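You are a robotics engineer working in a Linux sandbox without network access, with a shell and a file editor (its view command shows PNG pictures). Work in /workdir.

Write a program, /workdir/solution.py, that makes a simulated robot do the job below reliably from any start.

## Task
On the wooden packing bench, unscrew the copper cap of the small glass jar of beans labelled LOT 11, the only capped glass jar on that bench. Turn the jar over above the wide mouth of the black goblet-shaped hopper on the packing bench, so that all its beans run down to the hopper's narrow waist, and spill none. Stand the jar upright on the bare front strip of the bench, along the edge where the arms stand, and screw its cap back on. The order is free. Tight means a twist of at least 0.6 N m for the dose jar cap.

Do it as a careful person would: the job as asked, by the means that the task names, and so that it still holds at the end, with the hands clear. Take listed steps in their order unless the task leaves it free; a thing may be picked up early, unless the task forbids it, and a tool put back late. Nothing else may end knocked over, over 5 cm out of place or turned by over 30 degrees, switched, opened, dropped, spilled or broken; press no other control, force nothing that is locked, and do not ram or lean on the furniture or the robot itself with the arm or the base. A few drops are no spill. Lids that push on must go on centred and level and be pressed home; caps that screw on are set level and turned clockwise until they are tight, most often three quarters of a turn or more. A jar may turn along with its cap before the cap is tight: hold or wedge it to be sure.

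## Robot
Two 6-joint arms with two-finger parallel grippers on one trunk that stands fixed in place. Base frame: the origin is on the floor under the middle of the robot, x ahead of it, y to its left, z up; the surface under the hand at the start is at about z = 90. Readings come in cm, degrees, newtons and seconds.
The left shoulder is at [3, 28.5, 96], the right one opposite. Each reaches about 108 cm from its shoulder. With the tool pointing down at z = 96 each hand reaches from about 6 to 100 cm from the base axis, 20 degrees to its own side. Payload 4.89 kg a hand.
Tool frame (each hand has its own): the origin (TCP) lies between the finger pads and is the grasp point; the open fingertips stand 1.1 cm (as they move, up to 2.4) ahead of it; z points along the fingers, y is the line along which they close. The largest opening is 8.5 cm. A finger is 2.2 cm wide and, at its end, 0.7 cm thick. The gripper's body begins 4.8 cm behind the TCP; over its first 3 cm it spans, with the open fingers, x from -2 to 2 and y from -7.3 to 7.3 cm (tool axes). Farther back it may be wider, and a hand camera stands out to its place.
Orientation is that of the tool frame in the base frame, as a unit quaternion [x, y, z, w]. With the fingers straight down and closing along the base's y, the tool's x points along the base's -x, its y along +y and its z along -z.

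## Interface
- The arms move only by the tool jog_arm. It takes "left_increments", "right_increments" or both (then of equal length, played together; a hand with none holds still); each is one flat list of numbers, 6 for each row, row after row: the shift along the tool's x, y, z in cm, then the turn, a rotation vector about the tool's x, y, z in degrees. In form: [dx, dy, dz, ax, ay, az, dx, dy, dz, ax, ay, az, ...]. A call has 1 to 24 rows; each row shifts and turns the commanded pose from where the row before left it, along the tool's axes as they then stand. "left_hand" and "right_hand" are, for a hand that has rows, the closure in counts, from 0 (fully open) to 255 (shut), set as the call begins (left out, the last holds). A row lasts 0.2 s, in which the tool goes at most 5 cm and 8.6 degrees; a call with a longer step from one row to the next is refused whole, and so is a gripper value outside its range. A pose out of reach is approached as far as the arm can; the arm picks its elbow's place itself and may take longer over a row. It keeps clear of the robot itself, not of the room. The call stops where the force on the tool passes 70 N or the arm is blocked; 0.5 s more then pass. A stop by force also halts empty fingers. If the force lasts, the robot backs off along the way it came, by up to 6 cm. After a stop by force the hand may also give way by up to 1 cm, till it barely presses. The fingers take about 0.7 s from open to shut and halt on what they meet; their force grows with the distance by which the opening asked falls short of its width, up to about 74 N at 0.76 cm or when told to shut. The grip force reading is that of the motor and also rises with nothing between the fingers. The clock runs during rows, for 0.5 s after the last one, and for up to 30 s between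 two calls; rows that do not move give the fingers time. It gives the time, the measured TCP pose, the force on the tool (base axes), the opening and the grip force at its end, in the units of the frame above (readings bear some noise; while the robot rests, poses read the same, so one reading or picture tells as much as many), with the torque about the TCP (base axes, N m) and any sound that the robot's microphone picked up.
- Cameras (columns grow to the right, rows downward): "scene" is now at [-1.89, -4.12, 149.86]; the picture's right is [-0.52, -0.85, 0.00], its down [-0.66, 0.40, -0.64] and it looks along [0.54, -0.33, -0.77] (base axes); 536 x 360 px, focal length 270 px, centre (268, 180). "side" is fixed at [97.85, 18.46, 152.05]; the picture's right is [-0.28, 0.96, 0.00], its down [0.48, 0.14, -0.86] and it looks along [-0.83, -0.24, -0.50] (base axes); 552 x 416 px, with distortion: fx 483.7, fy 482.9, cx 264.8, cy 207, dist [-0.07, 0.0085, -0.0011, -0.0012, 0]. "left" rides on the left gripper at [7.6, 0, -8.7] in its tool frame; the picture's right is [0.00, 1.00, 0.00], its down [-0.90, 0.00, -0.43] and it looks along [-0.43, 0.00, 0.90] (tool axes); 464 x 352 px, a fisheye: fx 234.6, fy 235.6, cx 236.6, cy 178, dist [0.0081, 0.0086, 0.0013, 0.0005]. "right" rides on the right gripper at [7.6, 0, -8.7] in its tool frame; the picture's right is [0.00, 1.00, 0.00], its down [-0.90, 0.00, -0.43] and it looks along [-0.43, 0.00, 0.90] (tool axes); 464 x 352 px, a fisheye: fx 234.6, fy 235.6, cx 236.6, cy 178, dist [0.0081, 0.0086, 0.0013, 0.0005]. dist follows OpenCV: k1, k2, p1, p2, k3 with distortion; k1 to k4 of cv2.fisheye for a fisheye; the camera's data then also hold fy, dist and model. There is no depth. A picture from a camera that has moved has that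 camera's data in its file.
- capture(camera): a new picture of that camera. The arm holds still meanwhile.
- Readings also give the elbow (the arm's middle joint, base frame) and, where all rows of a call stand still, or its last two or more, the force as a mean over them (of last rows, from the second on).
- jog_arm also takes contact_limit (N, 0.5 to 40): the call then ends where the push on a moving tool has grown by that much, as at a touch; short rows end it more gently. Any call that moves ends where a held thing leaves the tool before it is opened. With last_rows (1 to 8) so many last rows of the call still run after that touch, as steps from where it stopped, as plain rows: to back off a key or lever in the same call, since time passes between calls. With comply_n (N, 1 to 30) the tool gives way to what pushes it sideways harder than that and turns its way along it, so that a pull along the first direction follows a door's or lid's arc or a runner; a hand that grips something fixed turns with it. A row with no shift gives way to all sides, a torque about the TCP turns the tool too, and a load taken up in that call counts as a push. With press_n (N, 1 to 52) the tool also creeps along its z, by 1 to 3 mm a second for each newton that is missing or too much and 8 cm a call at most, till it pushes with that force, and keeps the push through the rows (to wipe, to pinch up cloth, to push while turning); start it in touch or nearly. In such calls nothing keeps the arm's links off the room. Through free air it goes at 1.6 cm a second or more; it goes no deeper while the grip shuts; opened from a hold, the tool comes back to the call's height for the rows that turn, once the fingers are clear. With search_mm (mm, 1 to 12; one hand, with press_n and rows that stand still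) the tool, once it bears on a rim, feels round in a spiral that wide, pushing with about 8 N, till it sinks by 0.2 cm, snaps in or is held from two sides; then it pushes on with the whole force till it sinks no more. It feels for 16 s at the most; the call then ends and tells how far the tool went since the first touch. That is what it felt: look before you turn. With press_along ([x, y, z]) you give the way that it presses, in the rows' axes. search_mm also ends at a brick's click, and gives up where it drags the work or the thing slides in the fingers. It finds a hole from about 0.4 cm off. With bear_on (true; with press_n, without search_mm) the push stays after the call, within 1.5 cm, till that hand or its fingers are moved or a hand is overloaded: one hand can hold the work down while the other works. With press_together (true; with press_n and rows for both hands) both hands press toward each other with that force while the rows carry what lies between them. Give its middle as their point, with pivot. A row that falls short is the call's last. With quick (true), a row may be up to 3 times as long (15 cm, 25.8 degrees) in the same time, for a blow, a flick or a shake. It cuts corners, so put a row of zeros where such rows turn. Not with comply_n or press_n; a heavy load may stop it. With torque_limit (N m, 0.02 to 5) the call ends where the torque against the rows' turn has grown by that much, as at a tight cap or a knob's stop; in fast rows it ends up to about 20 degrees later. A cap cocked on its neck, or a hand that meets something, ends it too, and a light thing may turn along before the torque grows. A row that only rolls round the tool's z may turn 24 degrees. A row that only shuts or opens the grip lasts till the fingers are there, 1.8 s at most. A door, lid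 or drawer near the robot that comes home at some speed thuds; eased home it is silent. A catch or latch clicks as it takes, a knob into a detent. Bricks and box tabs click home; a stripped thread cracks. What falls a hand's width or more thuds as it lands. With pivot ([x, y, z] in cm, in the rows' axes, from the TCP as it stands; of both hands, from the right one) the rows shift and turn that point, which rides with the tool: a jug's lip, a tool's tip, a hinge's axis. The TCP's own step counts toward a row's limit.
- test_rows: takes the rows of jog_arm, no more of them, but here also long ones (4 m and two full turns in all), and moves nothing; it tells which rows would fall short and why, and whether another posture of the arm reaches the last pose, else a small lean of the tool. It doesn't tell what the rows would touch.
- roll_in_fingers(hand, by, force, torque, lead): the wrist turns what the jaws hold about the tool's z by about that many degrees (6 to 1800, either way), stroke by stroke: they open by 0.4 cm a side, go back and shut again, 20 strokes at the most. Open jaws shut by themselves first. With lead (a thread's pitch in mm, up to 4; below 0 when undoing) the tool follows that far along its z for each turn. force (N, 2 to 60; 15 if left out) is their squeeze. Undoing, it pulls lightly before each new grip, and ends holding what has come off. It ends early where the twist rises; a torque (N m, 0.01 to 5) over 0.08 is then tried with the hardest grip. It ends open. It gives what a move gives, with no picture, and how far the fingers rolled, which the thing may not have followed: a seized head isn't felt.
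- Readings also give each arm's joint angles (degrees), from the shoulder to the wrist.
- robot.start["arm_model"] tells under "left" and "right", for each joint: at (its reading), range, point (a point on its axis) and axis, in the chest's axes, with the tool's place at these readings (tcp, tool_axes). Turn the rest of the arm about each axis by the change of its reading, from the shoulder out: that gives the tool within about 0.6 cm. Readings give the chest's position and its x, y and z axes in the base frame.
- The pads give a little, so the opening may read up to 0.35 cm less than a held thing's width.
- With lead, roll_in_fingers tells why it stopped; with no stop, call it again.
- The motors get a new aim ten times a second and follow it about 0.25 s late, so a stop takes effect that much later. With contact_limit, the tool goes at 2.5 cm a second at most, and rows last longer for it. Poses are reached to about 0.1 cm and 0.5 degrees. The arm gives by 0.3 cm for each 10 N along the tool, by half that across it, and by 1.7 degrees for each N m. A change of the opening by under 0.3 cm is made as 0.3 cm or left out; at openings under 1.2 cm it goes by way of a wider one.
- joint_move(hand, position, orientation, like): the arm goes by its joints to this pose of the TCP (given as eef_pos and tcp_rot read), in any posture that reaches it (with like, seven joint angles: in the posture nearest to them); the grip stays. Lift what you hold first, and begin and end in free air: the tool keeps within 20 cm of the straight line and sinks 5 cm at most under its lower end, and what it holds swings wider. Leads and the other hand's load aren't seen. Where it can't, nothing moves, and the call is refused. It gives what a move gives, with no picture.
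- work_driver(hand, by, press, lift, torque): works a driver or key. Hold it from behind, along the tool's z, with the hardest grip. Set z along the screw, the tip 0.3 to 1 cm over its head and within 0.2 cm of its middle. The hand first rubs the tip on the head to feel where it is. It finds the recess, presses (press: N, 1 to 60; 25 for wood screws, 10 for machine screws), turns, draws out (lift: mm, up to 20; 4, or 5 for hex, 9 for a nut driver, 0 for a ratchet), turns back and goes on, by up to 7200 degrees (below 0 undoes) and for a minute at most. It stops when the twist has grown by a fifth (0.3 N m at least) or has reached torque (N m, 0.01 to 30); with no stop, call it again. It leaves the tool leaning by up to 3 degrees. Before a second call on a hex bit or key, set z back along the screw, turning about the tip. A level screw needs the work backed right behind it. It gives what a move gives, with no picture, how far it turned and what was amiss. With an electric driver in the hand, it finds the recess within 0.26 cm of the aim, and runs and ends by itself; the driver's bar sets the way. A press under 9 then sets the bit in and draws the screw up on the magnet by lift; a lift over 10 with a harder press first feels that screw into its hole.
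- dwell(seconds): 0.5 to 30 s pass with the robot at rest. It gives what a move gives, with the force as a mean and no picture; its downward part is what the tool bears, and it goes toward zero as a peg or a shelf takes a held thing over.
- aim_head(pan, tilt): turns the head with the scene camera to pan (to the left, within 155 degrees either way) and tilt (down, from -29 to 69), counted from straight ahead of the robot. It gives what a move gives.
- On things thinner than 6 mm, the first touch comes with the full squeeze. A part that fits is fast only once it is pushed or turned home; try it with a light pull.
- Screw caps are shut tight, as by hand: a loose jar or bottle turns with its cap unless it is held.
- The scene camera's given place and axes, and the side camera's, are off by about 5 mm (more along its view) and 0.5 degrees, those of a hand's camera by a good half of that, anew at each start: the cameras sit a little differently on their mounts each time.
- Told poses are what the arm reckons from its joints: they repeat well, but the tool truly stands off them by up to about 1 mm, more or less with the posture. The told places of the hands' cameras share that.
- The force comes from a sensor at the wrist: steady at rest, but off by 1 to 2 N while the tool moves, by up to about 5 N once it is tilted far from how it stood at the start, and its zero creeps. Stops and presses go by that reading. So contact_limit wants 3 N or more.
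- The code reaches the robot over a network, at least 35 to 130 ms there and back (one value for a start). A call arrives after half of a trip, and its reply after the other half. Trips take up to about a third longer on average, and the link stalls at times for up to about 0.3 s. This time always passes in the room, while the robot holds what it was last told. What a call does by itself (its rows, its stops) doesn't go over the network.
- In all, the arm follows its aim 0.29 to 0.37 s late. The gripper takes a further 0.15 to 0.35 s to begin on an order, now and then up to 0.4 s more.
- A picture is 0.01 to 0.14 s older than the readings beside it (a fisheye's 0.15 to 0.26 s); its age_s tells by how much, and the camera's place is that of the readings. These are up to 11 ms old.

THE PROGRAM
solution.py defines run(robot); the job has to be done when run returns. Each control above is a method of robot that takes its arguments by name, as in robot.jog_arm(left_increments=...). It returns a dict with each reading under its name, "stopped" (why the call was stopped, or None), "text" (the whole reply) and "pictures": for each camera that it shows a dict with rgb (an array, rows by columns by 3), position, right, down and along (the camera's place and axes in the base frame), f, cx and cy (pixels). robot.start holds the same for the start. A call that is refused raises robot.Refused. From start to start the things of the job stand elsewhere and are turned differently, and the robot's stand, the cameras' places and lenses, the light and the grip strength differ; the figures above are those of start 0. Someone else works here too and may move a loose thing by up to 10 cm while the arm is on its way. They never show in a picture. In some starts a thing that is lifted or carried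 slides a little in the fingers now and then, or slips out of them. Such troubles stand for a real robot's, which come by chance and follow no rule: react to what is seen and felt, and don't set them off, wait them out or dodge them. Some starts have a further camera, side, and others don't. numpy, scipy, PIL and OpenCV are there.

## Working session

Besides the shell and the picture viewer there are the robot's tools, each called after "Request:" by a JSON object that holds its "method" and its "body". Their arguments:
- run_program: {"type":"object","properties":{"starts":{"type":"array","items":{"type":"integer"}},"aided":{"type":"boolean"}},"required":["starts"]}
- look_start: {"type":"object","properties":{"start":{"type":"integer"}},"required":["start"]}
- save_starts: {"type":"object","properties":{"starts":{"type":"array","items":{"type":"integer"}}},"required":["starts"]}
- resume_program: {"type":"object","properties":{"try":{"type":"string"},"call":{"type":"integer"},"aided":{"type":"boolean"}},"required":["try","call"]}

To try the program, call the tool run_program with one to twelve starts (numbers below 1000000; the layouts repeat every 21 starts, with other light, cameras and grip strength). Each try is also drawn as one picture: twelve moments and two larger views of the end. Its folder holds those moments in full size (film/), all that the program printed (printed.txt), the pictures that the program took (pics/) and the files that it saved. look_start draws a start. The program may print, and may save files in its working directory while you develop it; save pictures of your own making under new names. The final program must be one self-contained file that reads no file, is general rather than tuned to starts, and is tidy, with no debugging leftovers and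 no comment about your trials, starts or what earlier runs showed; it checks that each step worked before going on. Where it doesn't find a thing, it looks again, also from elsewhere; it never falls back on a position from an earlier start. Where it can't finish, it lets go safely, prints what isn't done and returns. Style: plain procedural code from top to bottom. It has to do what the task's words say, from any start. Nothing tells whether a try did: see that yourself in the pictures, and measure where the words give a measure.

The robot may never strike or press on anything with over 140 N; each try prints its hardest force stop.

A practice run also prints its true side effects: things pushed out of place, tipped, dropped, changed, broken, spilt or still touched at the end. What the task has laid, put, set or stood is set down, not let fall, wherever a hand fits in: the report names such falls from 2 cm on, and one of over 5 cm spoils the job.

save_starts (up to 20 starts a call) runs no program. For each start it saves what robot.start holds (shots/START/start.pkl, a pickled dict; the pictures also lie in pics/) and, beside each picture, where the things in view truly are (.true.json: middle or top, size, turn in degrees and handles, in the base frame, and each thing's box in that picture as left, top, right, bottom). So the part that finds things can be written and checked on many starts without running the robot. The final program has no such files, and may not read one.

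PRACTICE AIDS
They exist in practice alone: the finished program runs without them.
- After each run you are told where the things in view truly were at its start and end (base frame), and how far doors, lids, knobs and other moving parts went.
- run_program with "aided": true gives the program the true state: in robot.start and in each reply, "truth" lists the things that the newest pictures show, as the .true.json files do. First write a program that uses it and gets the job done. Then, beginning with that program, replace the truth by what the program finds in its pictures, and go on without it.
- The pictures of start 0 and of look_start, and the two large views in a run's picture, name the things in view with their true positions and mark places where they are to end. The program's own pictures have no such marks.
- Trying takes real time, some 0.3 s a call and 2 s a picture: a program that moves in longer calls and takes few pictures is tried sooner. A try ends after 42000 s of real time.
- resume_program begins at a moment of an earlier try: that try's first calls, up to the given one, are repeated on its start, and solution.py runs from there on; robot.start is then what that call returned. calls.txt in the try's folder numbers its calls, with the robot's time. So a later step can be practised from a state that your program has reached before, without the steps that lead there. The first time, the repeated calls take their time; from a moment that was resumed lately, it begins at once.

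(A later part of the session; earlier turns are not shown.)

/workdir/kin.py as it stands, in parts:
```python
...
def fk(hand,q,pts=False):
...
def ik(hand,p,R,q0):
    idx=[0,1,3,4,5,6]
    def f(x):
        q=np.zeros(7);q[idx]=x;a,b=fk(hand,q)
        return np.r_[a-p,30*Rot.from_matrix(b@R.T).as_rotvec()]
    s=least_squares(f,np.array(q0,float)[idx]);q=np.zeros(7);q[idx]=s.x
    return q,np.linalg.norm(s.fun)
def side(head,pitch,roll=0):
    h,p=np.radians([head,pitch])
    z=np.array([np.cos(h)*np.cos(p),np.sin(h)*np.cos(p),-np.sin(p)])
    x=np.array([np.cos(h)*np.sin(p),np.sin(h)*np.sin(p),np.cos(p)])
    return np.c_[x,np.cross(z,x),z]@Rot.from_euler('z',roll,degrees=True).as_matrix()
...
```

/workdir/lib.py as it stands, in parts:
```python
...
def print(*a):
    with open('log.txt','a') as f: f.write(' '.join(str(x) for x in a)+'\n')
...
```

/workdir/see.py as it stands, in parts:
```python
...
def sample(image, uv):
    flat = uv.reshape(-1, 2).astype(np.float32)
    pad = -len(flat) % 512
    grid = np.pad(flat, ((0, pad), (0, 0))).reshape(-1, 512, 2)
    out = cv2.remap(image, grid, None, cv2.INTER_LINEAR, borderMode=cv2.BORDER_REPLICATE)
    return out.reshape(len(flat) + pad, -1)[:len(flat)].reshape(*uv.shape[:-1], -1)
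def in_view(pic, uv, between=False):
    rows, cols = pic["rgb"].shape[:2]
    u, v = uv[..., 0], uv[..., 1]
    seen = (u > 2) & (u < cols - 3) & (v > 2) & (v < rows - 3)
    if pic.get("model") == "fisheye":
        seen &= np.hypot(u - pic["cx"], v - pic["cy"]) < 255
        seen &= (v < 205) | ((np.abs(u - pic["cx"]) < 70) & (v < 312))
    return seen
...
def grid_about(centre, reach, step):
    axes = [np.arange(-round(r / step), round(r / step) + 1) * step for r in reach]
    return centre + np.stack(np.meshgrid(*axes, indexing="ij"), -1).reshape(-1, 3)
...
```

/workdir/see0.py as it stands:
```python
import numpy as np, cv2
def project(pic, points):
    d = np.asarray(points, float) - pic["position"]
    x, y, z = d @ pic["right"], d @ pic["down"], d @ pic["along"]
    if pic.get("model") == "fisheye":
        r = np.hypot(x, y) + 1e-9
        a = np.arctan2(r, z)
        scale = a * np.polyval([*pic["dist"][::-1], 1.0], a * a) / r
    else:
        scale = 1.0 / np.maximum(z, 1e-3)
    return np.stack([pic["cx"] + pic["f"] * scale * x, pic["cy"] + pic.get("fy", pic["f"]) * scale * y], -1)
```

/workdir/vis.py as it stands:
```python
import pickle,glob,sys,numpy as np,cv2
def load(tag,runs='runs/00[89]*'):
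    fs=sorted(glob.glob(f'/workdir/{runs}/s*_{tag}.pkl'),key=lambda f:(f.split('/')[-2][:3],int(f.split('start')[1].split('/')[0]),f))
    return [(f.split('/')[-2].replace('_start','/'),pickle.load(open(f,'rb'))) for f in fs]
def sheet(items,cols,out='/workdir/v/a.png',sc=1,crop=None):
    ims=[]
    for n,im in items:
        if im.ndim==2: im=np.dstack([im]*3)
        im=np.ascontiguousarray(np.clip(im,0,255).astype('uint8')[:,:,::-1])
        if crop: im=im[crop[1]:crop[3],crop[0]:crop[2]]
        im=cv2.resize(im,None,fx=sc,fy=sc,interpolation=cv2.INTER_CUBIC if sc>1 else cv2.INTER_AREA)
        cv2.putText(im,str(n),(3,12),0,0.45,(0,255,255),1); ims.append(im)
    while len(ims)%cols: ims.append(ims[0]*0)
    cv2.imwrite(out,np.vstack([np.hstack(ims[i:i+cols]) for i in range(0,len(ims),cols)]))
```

```bash
cd /workdir; cat runs/009_start16/log.txt | cut -c1-230; cat e9.py
```

```text
start t0.0 | jar [53.0, 5.0, 93.7] y90.0 t0 | cap [53.0, 5.0, 97.1] y90.0 t0 | hop [55.0, -31.3]
survey t2.6 | jar [53.0, 5.0, 93.7] y90.0 t0 | cap [53.0, 5.0, 97.1] y90.0 t0 | hop [55.0, -31.3]
flip t8.4 | jar [53.0, 5.0, 93.7] y90.0 t0 | cap [53.0, 5.0, 97.1] y90.0 t0 | hop [55.0, -31.3]
pre t10.4 | jar [53.0, 5.0, 93.7] y90.0 t0 | cap [53.0, 5.0, 97.1] y90.0 t0 | hop [55.0, -31.3]
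at t12.3 | jar [53.0, 5.0, 93.7] y90.0 t0 rel [ 0.36 -0.06 -0.1 ] w8.51 | cap [53.0, 5.0, 97.1] y90.0 t0 | hop [55.0, -31.3]
grip t14.7 | jar [53.0, 5.0, 93.8] y90.0 t0 rel [ 0.43  0.   -0.11] w5.35 | cap [53.0, 5.0, 97.1] y90.0 t0 | hop [55.0, -31.3]
lift t15.8 | jar [53.1, 5.0, 95.0] y90.0 t1 rel [ 0.39 -0.04 -0.07] w5.35 | cap [53.1, 5.0, 98.4] y90.0 t1 | hop [55.0, -31.3]
carry t17.1 | jar [48.4, 8.0, 95.1] y86.0 t0 rel [ 0.41  0.01 -0.17] w5.32 | cap [48.4, 8.0, 98.4] y86.0 t0 | hop [55.0, -31.3]
STOP stopped in row 8 (left hand): the force on the tool changed by as much as was asked; the commanded pose now lies on the row's line, as far along as the tool got
down t19.3 | jar [48.5, 8.1, 93.8] y86.0 t0 rel [ 0.42 -0.05 -0.2 ] w5.32 | cap [48.5, 8.1, 97.1] y86.0 t0 | hop [55.0, -31.3]
regrip t23.8 | jar [48.5, 8.1, 93.8] y86.0 t0 rel [ 0.38 -0.06 -0.16] w5.32 | cap [48.5, 8.1, 97.1] y86.0 t0 | hop [55.0, -31.3]
oncap t37.7 | jar [48.5, 8.0, 93.8] y86.0 t0 rel [ 0.4   0.   -0.09] w5.32 | cap [48.5, 8.0, 97.1] y86.0 t0 rel [0.08 0.01 1.24] w7.73 | hop [55.0, -31.3]
turn t43.3 | jar [48.5, 8.0, 93.8] y86.0 t0 rel [ 0.37  0.01 -0.12] w5.32 | cap [48.5, 8.0, 97.2] y-178.0 t0 rel [0.03 0.05 1.28] w6.24 | hop [55.0, -31.3]
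turn t50.5 | jar [48.5, 8.0, 93.8] y86.0 t0 rel [ 0.38  0.   -0.1 ] w5.32 | cap [48.5, 8.0, 97.3] y-82.0 t0 rel [0.03 0.07 1.32] w6.19 | hop [55.0, -31.3]
turn t57.8 | jar [48.5, 8.0, 93.8] y86.0 t0 rel [ 0.38  0.   -0.1 ] w5.32 | cap [48.5, 8.0, 97.4] y14.0 t0 rel [0.   0.07 1.33] w6.19 | hop [55.0, -31.3]
turn t64.9 | jar [48.5, 8.0, 93.8] y86.0 t0 rel [ 0.38  0.   -0.1 ] w5.32 | cap [48.4, 8.0, 97.5] y110.0 t0 rel [-0.08  0.05  1.25] w6.19 | hop [55.0, -31.3]
capoff t67.0 | jar [48.5, 8.0, 93.8] y86.0 t0 rel [ 0.38  0.   -0.1 ] w5.32 | cap [48.4, 8.0, 99.5] y110.0 t0 rel [-0.1   0.02  1.28] w6.19 | hop [55.0, -31.3]
capup t68.8 | jar [48.5, 8.0, 93.8] y86.0 t0 rel [ 0.38  0.   -0.1 ] w5.32 | cap [48.5, 8.0, 112.7] y110.0 t0 rel [0.05 0.02 1.29] w6.19 | hop [55.0, -31.3]
park t73.8 | jar [48.5, 8.0, 93.8] y86.0 t0 rel [ 0.38  0.01 -0.09] w5.32 | cap [42.0, -52.0, 114.7] y42.0 t0 rel [-0.02 -0.    1.24] w6.19 | hop [55.0, -31.3]
jarup t76.5 | jar [48.4, 8.1, 112.4] y86.0 t0 rel [ 0.37  0.02 -0.21] w5.32 | cap [42.0, -51.9, 114.7] y42.0 t1 rel [-0.05  0.01  1.21] w6.19 | hop [55.0, -31.3]
over t80.7 | jar [53.1, -32.9, 112.3] y68.0 t0 rel [ 0.3   0.05 -0.08] w5.32 | cap [42.0, -51.9, 114.7] y42.0 t1 rel [-0.06  0.    1.22] w6.19 | hop [55.0, -31.3]
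45 t83.2 | jar [51.1, -34.5, 111.6] y94.0 t43 rel [ 0.34  0.02 -0.08] w5.32 | cap [42.0, -51.9, 114.7] y42.0 t1 rel [-0.06  0.01  1.21] w6.19 | hop [55.0, -31.3]
100 t88.5 | jar [51.9, -35.4, 110.8] y150.0 t92 rel [ 0.36  0.01 -0.14] w5.32 | cap [42.0, -51.9, 114.7] y42.0 t1 rel [-0.06  0.01  1.21] w6.19 | hop [55.0, -31.3]
140 t92.6 | jar [54.1, -34.6, 111.3] y-180.0 t125 rel [ 0.34 -0.05 -0.16] w5.32 | cap [42.0, -51.9, 114.7] y42.0 t1 rel [-0.06  0.    1.21] w6.19 | hop [55.0, -31.3]
162 t94.9 | jar [54.7, -32.8, 115.2] y-170.0 t156 rel [ 0.26 -0.03 -0.17] w5.32 | cap [42.0, -51.9, 114.7] y42.0 t1 rel [-0.05  0.01  1.21] w6.19 | hop [55.0, -31.3]
inv t 94.9 l [ 54.76 -32.97 115.46] head -51.4 pitch -0.2 roll -161.7 F [1.7, 1.4, -0.8] T [0.0, -0.06, -0.26] w 5.32 70.8
back t100.0 | jar [53.3, -32.5, 114.5] y68.0 t0 rel [ 0.35  0.03 -0.17] w5.32 | cap [42.0, -51.9, 114.7] y42.0 t1 rel [-0.07  0.01  1.21] w6.19 | hop [55.0, -31.3]
ret t103.5 | jar [48.5, 8.0, 113.4] y86.0 t0 rel [ 0.36  0.02 -0.13] w5.32 | cap [42.0, -51.9, 114.7] y42.0 t1 rel [-0.06  0.    1.21] w6.19 | hop [55.0, -31.3]
low t105.4 | jar [48.4, 8.0, 95.8] y83.0 t0 rel [ 0.33 -0.05 -0.2 ] w5.29 | cap [42.0, -51.9, 114.7] y42.0 t1 rel [-0.06  0.    1.22] w6.19 | hop [55.0, -31.3]
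STOP stopped in row 11 (left hand): the force on the tool changed by as much as was asked; the commanded pose now lies on the row's line, as far along as the tool got
down t108.1 | jar [48.5, 8.0, 93.8] y83.0 t0 rel [ 0.33 -0.04 -0.19] w5.29 | cap [42.0, -51.9, 114.7] y42.0 t1 rel [-0.06  0.    1.21] w6.19 | hop [55.0, -31.3]
regrip t112.6 | jar [48.5, 8.0, 93.8] y83.0 t0 rel [ 0.38  0.06 -0.08] w5.29 | cap [42.0, -51.9, 114.7] y42.0 t1 rel [-0.06  0.    1.21] w6.19 | hop [55.0, -31.3]
capback t117.5 | jar [48.5, 8.0, 93.8] y83.0 t0 rel [ 0.38  0.05 -0.08] w5.29 | cap [48.5, 8.0, 115.1] y116.0 t0 rel [-0.01 -0.02  0.93] w6.16 | hop [55.0, -31.3]
capnear t120.3 | jar [48.5, 8.0, 93.8] y83.0 t0 rel [ 0.39  0.05 -0.07] w5.29 | cap [48.4, 7.9, 100.0] y116.0 t0 rel [0.   0.07 1.01] w6.16 | hop [55.0, -31.3]
STOP stopped in row 17 (right hand): the force on the tool changed by as much as was asked; the commanded pose now lies on the row's line, as far along as the tool got
capon t124.4 | jar [48.5, 8.0, 93.8] y82.0 t0 rel [ 0.38  0.05 -0.08] w5.29 | cap [48.5, 8.0, 97.4] y116.0 t0 rel [-0.05  0.04  0.97] w6.16 | hop [55.0, -31.3]
on t 124.4 r [48.54  8.05 98.37] cam 14.4 tilt 0.1 F [-0.2, -0.4, -0.1] T [0.09, -0.05, 0.01] w 6.16 65.6
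turn t129.2 | jar [48.5, 8.0, 93.8] y82.0 t0 rel [ 0.38  0.04 -0.09] w5.29 | cap [48.5, 8.0, 97.3] y20.0 t0 rel [0.01 0.01 0.97] w6.16 | hop [55.0, -31.3]
turn t 129.2 r [48.51  8.01 98.27] cam -81.5 tilt 0.2 F [-0.8, -0.6, 3.2] T [0.07, -0.08, 0.08] w 6.16 65.5
turn t138.1 | jar [48.5, 8.0, 93.8] y82.0 t0 rel [ 0.37  0.04 -0.11] w5.29 | cap [48.5, 8.0, 97.2] y-76.0 t0 rel [0.01 0.03 0.91] w6.19 | hop [55.0, -31.3]
turn t 138.1 r [48.53  8.01 98.11] cam -81.5 tilt 0.3 F [-1.1, 0.0, 2.8] T [0.0, -0.05, 0.08] w 6.19 72.6
STOP stopped in row 14 (right hand): the torque grew by the amount asked; the commanded pose is now the measured one
turn t146.7 | jar [48.4, 8.1, 93.8] y75.0 t0 rel [ 0.32  0.   -0.26] w5.12 | cap [48.4, 8.1, 97.1] y-152.0 t0 rel [-0.06  0.04  0.88] w6.24 | hop [55.0, -31.3]
turn t 146.7 r [48.47  8.06 97.98] cam -61.0 tilt 0.4 F [-0.1, -0.2, -0.6] T [0.08, 0.02, -0.14] w 6.24 71.7
end t153.2 | jar [48.4, 8.1, 93.7] y74.0 t0 | cap [48.4, 8.1, 97.1] y-152.0 t0 | hop [55.0, -31.3]
def run(robot):
    note(robot.start); snap(robot,'left')
    grip(robot,'right',35); p,R=pose('right'); move(robot,'right',(np.r_[K['dose jar cap']['centre'][:2],98.4],down(10))); grip(robot,'right',255)
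    for k in range(24):
        r=roll(robot,3,2); print(k,'cam %.1f'%np.degrees(np.arctan2(*pose('right')[1][1::-1,0])),r['right_torque'][2],r['left_torque'][2],K['dose jar cap']['yaw'],K['single dose jar']['yaw'],r['right_gripper_width'],r['left_gripper_width'],[l for l in r['text'].split('\n') if not l.startswith(('left','right','chest','head','t:'))])
```

```bash
cd /workdir; python3 - <<'E'
import json,glob,numpy as np
for s in range(21):
    K={}
    for f in glob.glob(f'shots/{s}/pics/*.true.json'):
        for t in json.load(open(f))['things']: K[t['name']]=t
    j=K['single dose jar']['centre']; h=K['spare hopper']['centre']
    e=j[0]-17
    print(s,'edge',e,'jar',j[:2],'hop',h[:2], 'd %.1f'%np.hypot(j[0]-h[0],j[1]-h[1]))
    if s==1:
        for k,t in K.items(): print('   ',k,[round(v,1) for v in (np.array(t.get('centre',t.get('top')))-[e,0,0])],t.get('size'),t.get('yaw'))
E
python3 - <<'E'
import sys; sys.path.insert(0,'/workdir')
from kin import *
np.set_printoptions(precision=1,suppress=True,linewidth=200)
def hf(p): return np.degrees(np.arctan2(p[1]-42,p[0]-6))
for p in ([35,18.3],[43,15],[35,22]):
 for off in (-20,5,20,35):
  for back in (0,8):
    R=side(hf(p)+off,17); P0=np.r_[p,93.4]-R[:,2]*back
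    q,e=ik('left',P0,R,[10,0,0,130,35,-60,0]); P=fk('left',q,True)[2]
    print(p,off,back,'hd %.0f'%(hf(p)+off),q,round(e,2),'elbow',P[3],'w1',P[4],'w2',P[5],'w3',P[6])
E
```

```text
0 edge 31.0 jar [48.0, 10.0] hop [46.5, -5.5] d 15.6
1 edge 26.0 jar [43.0, 10.0] hop [43.0, -13.2] d 23.2
    single dose jar [np.float64(17.0), np.float64(10.0), np.float64(93.7)] [5.4, 5.4, 7.5] 90.0
    spare hopper [np.float64(17.0), np.float64(-13.2), np.float64(97.5)] [12.0, 12.0, 15.0] -99.0
    bench edge [np.float64(11.5), np.float64(5.0), np.float64(90.0)] [190.0, 23.0] -90.0
    dose jar cap [np.float64(17.0), np.float64(10.0), np.float64(97.1)] [6.2, 6.2, 1.4] 90.0
    decaf stamp [np.float64(29.0), np.float64(-25.0), np.float64(93.5)] [5.4, 3.2, 7.0] -90.0
    index card [np.float64(32.0), np.float64(-9.0), np.float64(90.1)] [12.7, 7.6, 0.2] -87.0
2 edge 31.0 jar [48.0, 10.0] hop [40.9, -19.3] d 30.1
3 edge 31.0 jar [48.0, 10.0] hop [47.4, -29.0] d 39.0
4 edge 26.0 jar [43.0, 10.0] hop [43.8, -3.5] d 13.5
5 edge 31.0 jar [48.0, 15.0] hop [37.0, -0.7] d 19.2
6 edge 36.0 jar [53.0, 10.0] hop [52.8, -31.4] d 41.4
7 edge 36.0 jar [53.0, 10.0] hop [50.2, -24.9] d 35.0
8 edge 31.0 jar [48.0, 15.0] hop [45.8, -1.3] d 16.4
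9 edge 31.0 jar [48.0, 10.0] hop [37.3, -8.9] d 21.7
10 edge 31.0 jar [48.0, 10.0] hop [49.6, -24.0] d 34.0
11 edge 31.0 jar [48.0, 5.0] hop [39.0, -13.1] d 20.2
12 edge 26.0 jar [43.0, 5.0] hop [44.0, -15.4] d 20.4
13 edge 36.0 jar [53.0, 10.0] hop [41.2, -22.1] d 34.2
14 edge 36.0 jar [53.0, 15.0] hop [43.5, -27.8] d 43.8
15 edge 31.0 jar [48.0, 10.0] hop [38.6, -19.2] d 30.7
16 edge 36.0 jar [53.0, 5.0] hop [55.0, -31.3] d 36.4
17 edge 31.0 jar [48.0, 5.0] hop [44.5, -9.5] d 14.9
18 edge 36.0 jar [53.0, 5.0] hop [43.6, -13.6] d 20.8
19 edge 36.0 jar [53.0, 15.0] hop [44.3, -6.9] d 23.6
20 edge 31.0 jar [48.0, 10.0] hop [43.3, -6.6] d 17.3
[35, 18.3] -20 0 hd -59 [ -37.2   20.6    0.   150.9  -28.7  -18.1 -111.1] 0.0 elbow [ 18.3  50.5 135.8] w1 [23. 54. 97.] w2 [30.6 43.9 97. ] w3 [28.1 30.  97.6]
[35, 18.3] -20 8 hd -59 [ -93.7   65.2    0.   173.3  -12.5  -64.2 -171.5] 0.0 elbow [  4.2  80.6 113.8] w1 [ 6.4 47.2 93.4] w2 [19.  48.  93.4] w3 [24.1 36.6 99.9]
[35, 18.3] 5 0 hd -34 [-20.1 -29.7   0.  156.7   9.3 -39.  -22.1] 0.0 elbow [-13.5  34.1 132.9] w1 [ 15.9  44.9 109.3] w2 [ 20.2  32.9 109.3] w3 [23.8 25.9 97.6]
[35, 18.3] 5 8 hd -34 [-17.7 -52.1   0.  156.3 -12.2 -46.4 -20.5] 5.47 elbow [-25.7  31.1 122.1] w1 [ 10.5  42.7 112.5] w2 [ 14.3  30.6 112.5] w3 [ 18.4  24.6 100.3]
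[35, 18.3] 20 0 hd -19 [ 16.3 -21.2   0.  152.   23.7 -87.2  -0.9] 0.0 elbow [ -9.   45.7 135.6] w1 [ 19.5  37.3 110. ] w2 [ 16.   25.1 110. ] w3 [22.2 22.8 97.6]
[35, 18.3] 20 8 hd -19 [  8.4 -50.6   0.  156.3  -1.6 -79.6  -3.2] 0.0 elbow [-26.6  46.1 123. ] w1 [ 10.7  40.6 112.4] w2 [  8.9  28.  112.4] w3 [14.9 25.3 99.9]
[35, 18.3] 35 0 hd -4 [  38.9   -7.     0.   143.3   25.9 -122.9   11.4] 0.0 elbow [  1.5  44.7 138.2] w1 [ 22.6  27.7 109.9] w2 [ 14.6  17.8 109.9] w3 [21.4 19.3 97.6]
[35, 18.3] 35 8 hd -4 [  56.   -11.1    0.   142.5   15.1 -138.6   20.3] 0.0 elbow [  0.8  48.4 137.7] w1 [ 17.3  24.  111.8] w2 [  6.8  16.9 111.8] w3 [13.8 19.9 99.9]
[43, 15] -20 0 hd -56 [-14.1   4.7   0.  136.2   8.9 -25.9 -39.1] 0.0 elbow [  9.6  42.2 138.4] w1 [ 33.5  48.2 107.9] w2 [ 36.6  35.9 107.9] w3 [35.4 26.3 97.6]
[43, 15] -20 8 hd -56 [ -38.3   14.6    0.   145.   -34.4  -17.5 -104.7] 0.0 elbow [ 14.9  48.1 137.1] w1 [ 25.6  56.6 100.4] w2 [ 33.4  46.6 100.4] w3 [31.2 32.6 99.9]
[43, 15] 5 0 hd -31 [  5.2  -7.5   0.  143.5  27.2 -65.3  -8.1] 0.0 elbow [  0.4  41.8 138.1] w1 [ 27.5  39.3 109.9] w2 [ 26.4  26.7 110. ] w3 [31.4 22.  97.6]
[43, 15] 5 8 hd -31 [-14.6 -31.1   0.  152.5   7.7 -46.8 -16.7] 0.0 elbow [-15.1  35.8 132.4] w1 [ 17.3  44.2 112. ] w2 [ 20.5  31.9 112. ] w3 [24.8 26.  99.9]
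[43, 15] 20 0 hd -16 [ 22.4  -3.5   0.  139.9  29.3 -96.    1.8] 0.0 elbow [  3.3  42.3 138.4] w1 [ 28.3  32.1 110. ] w2 [ 23.5  20.3 110. ] w3 [29.9 18.8 97.6]
[43, 15] 20 8 hd -16 [ 25.7 -18.3   0.  146.   20.5 -99.2   2.8] 0.0 elbow [ -6.3  47.2 136.3] w1 [ 21.6  33.7 112.4] w2 [ 16.1  22.3 112.4] w3 [22.6 20.9 99.9]
[43, 15] 35 0 hd -1 [  35.8    4.5    0.   132.1   26.3 -123.    11.5] 0.0 elbow [  8.3  39.5 138.4] w1 [ 30.1  23.7 109.9] w2 [ 22.7  13.4 109.9] w3 [29.4 15.3 97.6]
[43, 15] 35 8 hd -1 [  47.1   -1.7    0.   134.3   18.8 -133.5   16.9] 0.0 elbow [  4.6  42.5 138.5] w1 [ 24.3  21.3 112. ] w2 [ 14.9  12.7 112. ] w3 [21.8 15.4 99.9]
[35, 22] -20 0 hd -55 [ -54.9   33.9    0.   159.2  -34.3  -25.6 -140.5] 0.0 elbow [ 20.2  61.  131.3] w1 [15.1 53.7 93.1] w2 [25.5 46.4 93.1] w3 [27.1 33.1 97.6]
[35, 22] -20 8 hd -55 [-114.9   99.2    0.   176.8   23.3  -81.  -176.9] 0.89 elbow [-11.   80.3  89.2] w1 [ 5.4 45.  93.3] w2 [16.9 50.3 93.3] w3 [23.5 39.8 99.9]
[35, 22] 5 0 hd -30 [-45.3 -32.4   0.  161.6 -10.4 -23.2 -47.3] 1.02 elbow [ -9.5  25.3 131.9] w1 [ 11.9  46.9 107.1] w2 [ 20.9  38.  107.1] w3 [23.9 27.9 97.7]
[35, 22] 5 8 hd -30 [ -7.5 -55.2   0.  156.2  -9.9 -62.4 -12.5] 6.89 elbow [-28.5  36.7 120.3] w1 [  9.6  41.8 112.8] w2 [ 11.3  29.2 112.8] w3 [ 16.6  25.2 100.3]
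[35, 22] 20 0 hd -15 [  5.9 -29.1   0.  155.2  18.9 -81.7  -2.5] 0.0 elbow [-14.6  43.4 133.1] w1 [ 16.9  40.2 110. ] w2 [ 15.5  27.5 110. ] w3 [21.9 25.4 97.6]
[35, 22] 20 8 hd -15 [  4.1 -57.    0.  156.9  -7.3 -81.   -3.1] 0.89 elbow [-29.6  43.8 119.2] w1 [  8.9  41.1 112.4] w2 [  8.   28.4 112.4] w3 [14.3 26.4 99.9]
[35, 22] 35 0 hd 0 [  34.1  -10.7    0.   146.1   25.  -122.8   11.4] 0.0 elbow [ -0.9  45.8 137.8] w1 [ 21.9  30.4 109.9] w2 [ 14.7  19.9 109.9] w3 [21.4 21.9 97.6]
[35, 22] 35 8 hd 0 [  53.7  -13.2    0.   144.2   13.4 -140.8   22. ] 0.0 elbow [ -0.3  49.4 137.4] w1 [ 17.2  25.6 111.7] w2 [  6.9  18.1 111.7] w3 [13.8 21.8 99.9]
```

```bash
cd /workdir; python3 -c "
from vis import *
it=[]
for t in ('flip_left','pre_left','held_left','low_left'):
    L=load(t); it+=[L[i] for i in (0,4,13)]
sheet([(n,d['pic']['rgb']) for n,d in it],3)
"; python3 -c "
from vis import *
it=[]
for t in ('above_right','open_left','jarup_left','roll45_left'):
    L=load(t); it+=[L[i] for i in (0,4,13)]
sheet([(n,d['pic']['rgb']) for n,d in it],3,out='v/b.png')
"
```

```text
(no output)
```

View /workdir/v/a.png

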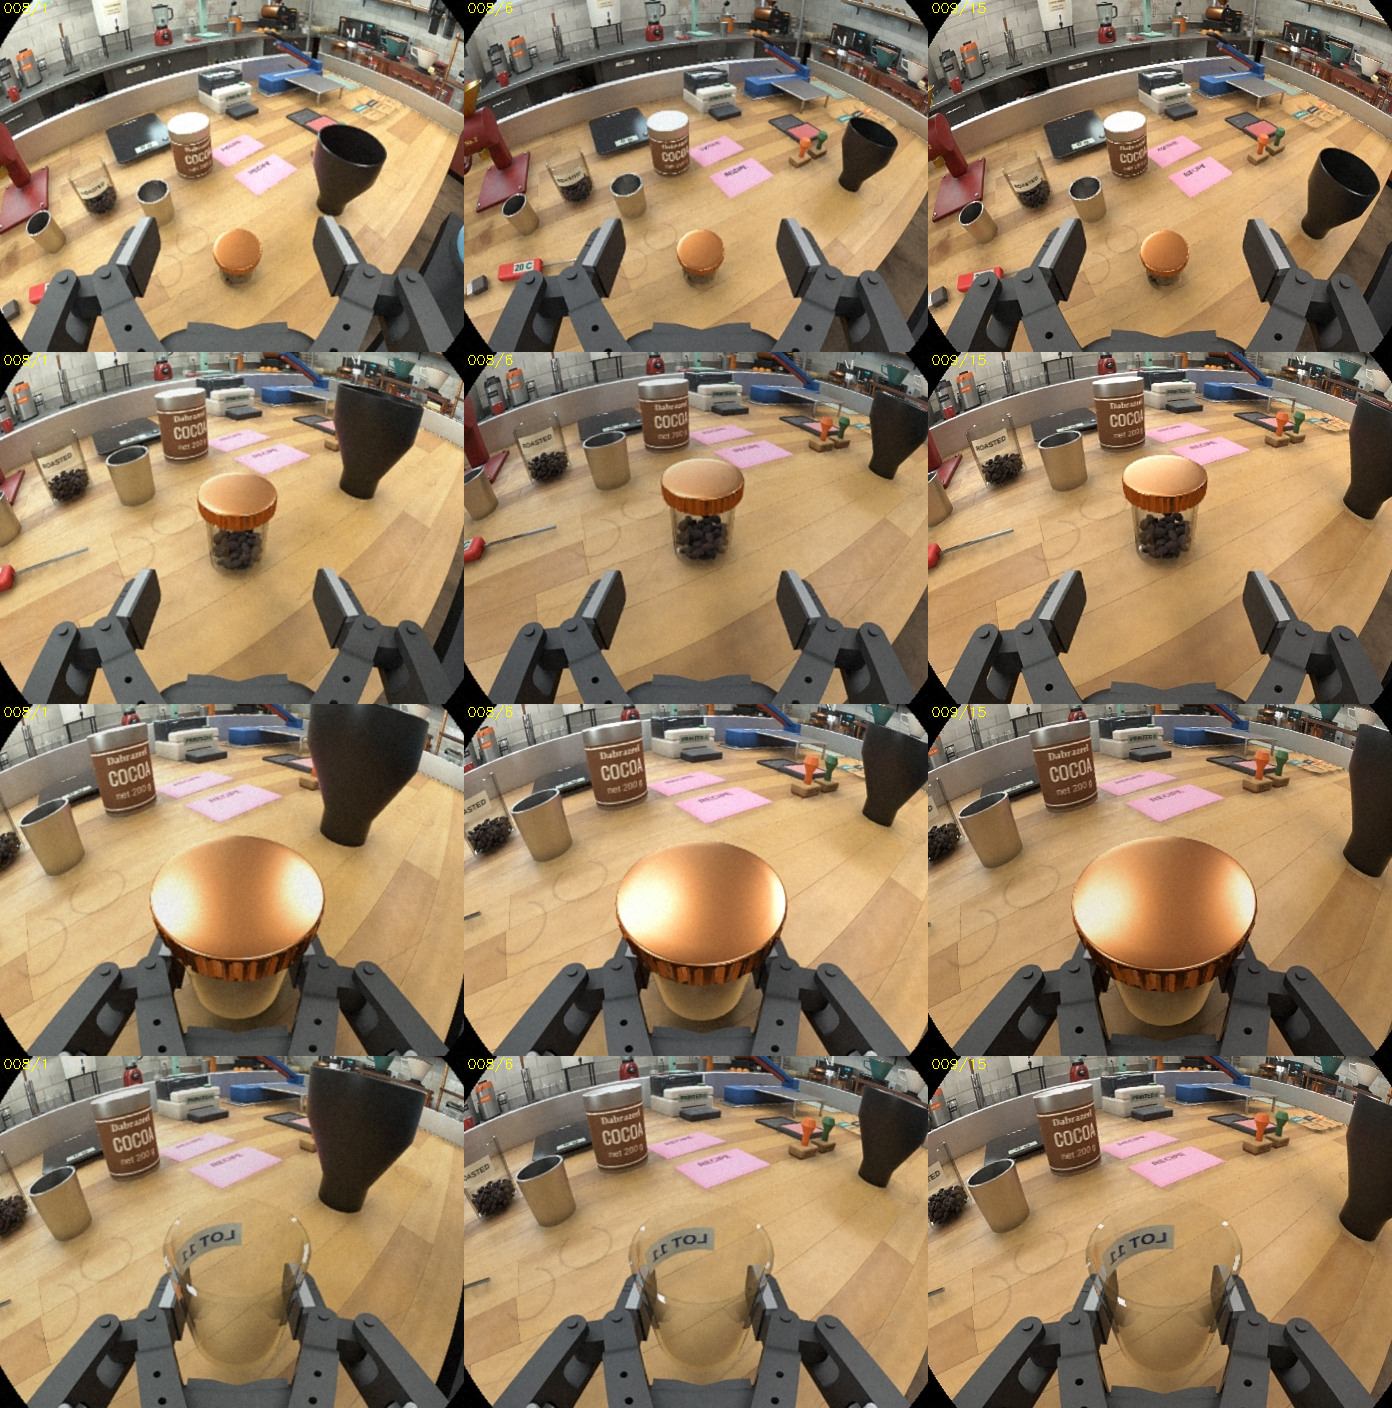

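View /workdir/v/b.png

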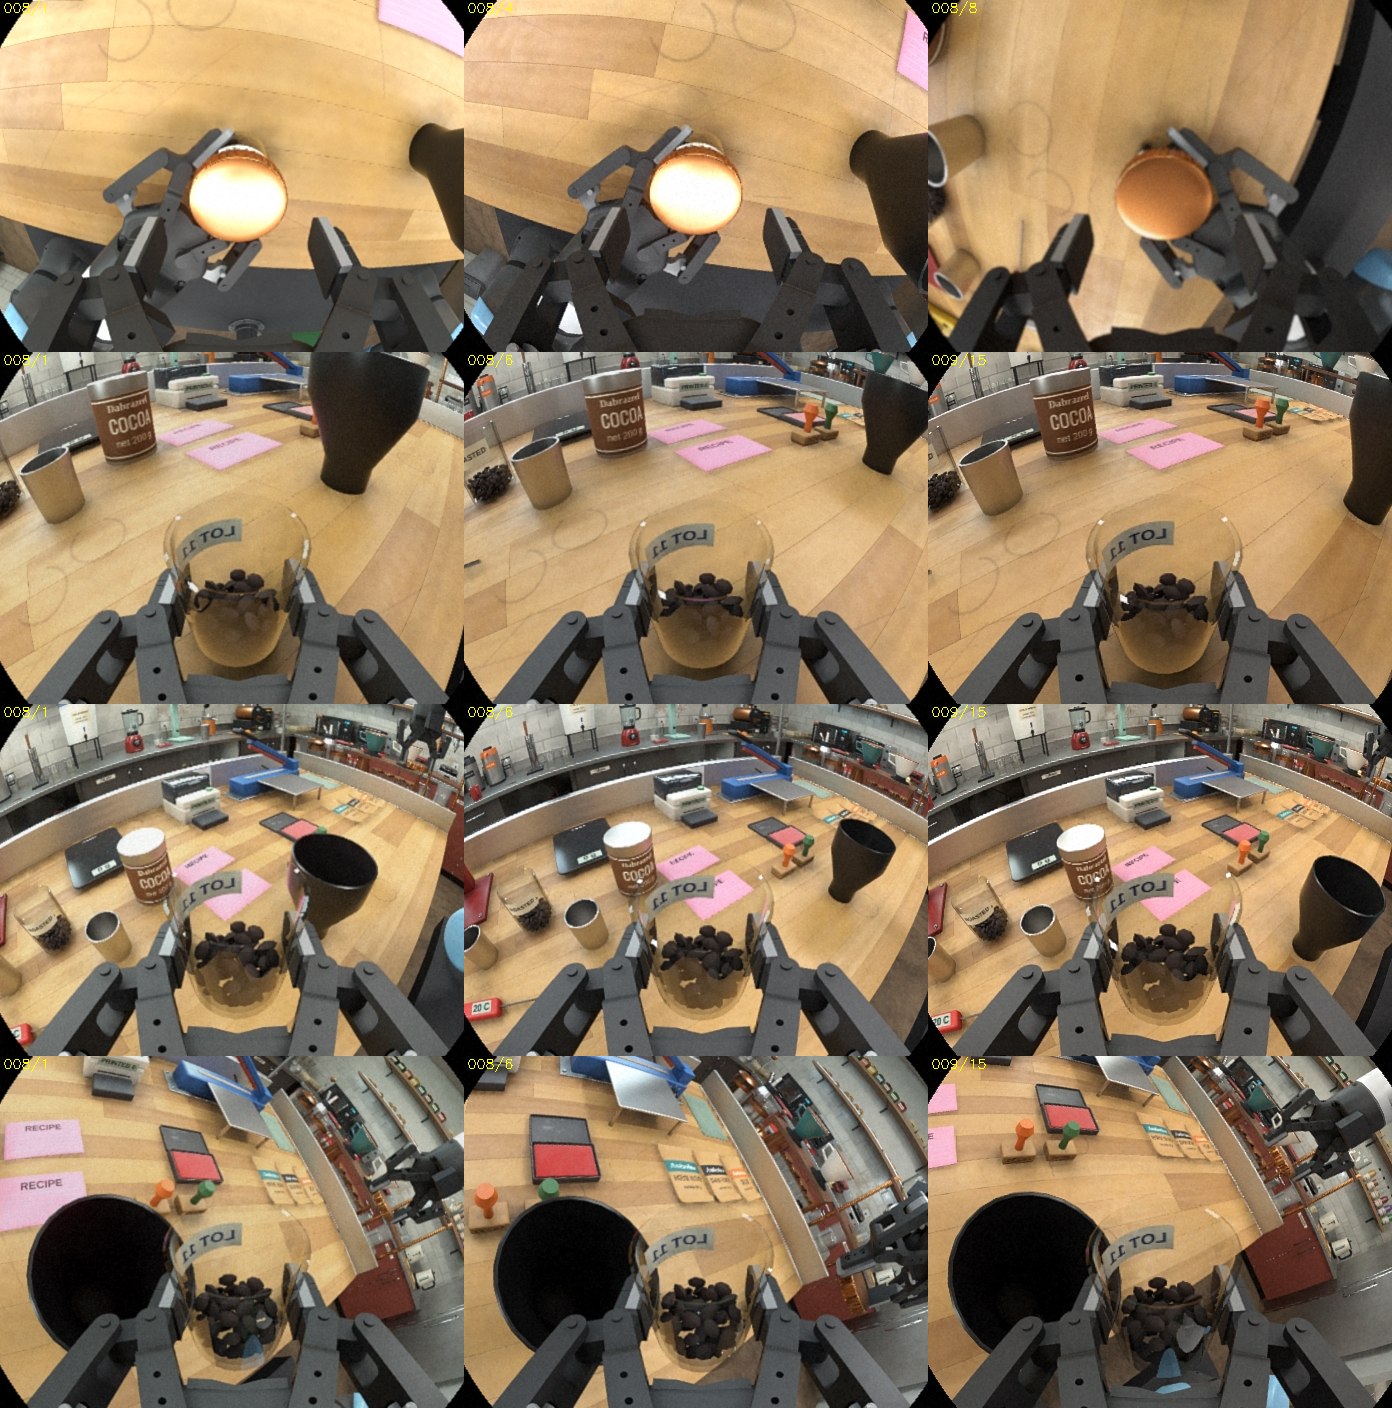

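```bash
cd /workdir; cat > t2.py <<'E'
from vis import *
from see import *
def copper(pic):
    log=np.log(cv2.GaussianBlur(pic['rgb'].astype(np.float32),(0,0),0.8)+15)
    r,g,b=cv2.split(log); t=cv2.merge([r-g,g-b])
    uv=project(pic,grid_about(np.array([48,0,BENCH]),(10,50,0),2))
    wood=np.median(sample(t,uv)[in_view(pic,uv)],0)
    t=t-wood
    return np.clip(np.minimum(t[...,0]-0.03,t[...,1]+0.08)/0.1,0,1),wood
it=[]
for t,ids in (('survey_left',(0,3,4,5,14,16)),('survey_right',(0,4,5)),('pre_left',(0,3,13))):
    L=load(t)
    for i in ids:
        n,d=L[i]; c,w=copper(d['pic']); print(n,w)
        im=d['pic']['rgb']*0.35+c[...,None]*160
        it.append((n,im))
sheet(it,3)
E
python3 t2.py
```

```text
008/1 [0.16205913 0.30602732]
008/5 [0.20609142 0.3338012 ]
008/6 [0.19126351 0.3150445 ]
008/7 [0.22024596 0.3465053 ]
009/16 [0.20875779 0.32781106]
009/18 [0.22053559 0.35510495]
008/1 [0.15516514 0.2927061 ]
008/6 [0.19715834 0.31858456]
008/7 [0.21458396 0.3335465 ]
008/1 [0.17287004 0.30938512]
008/5 [0.20344326 0.29665905]
009/15 [0.207224  0.3385555]
```

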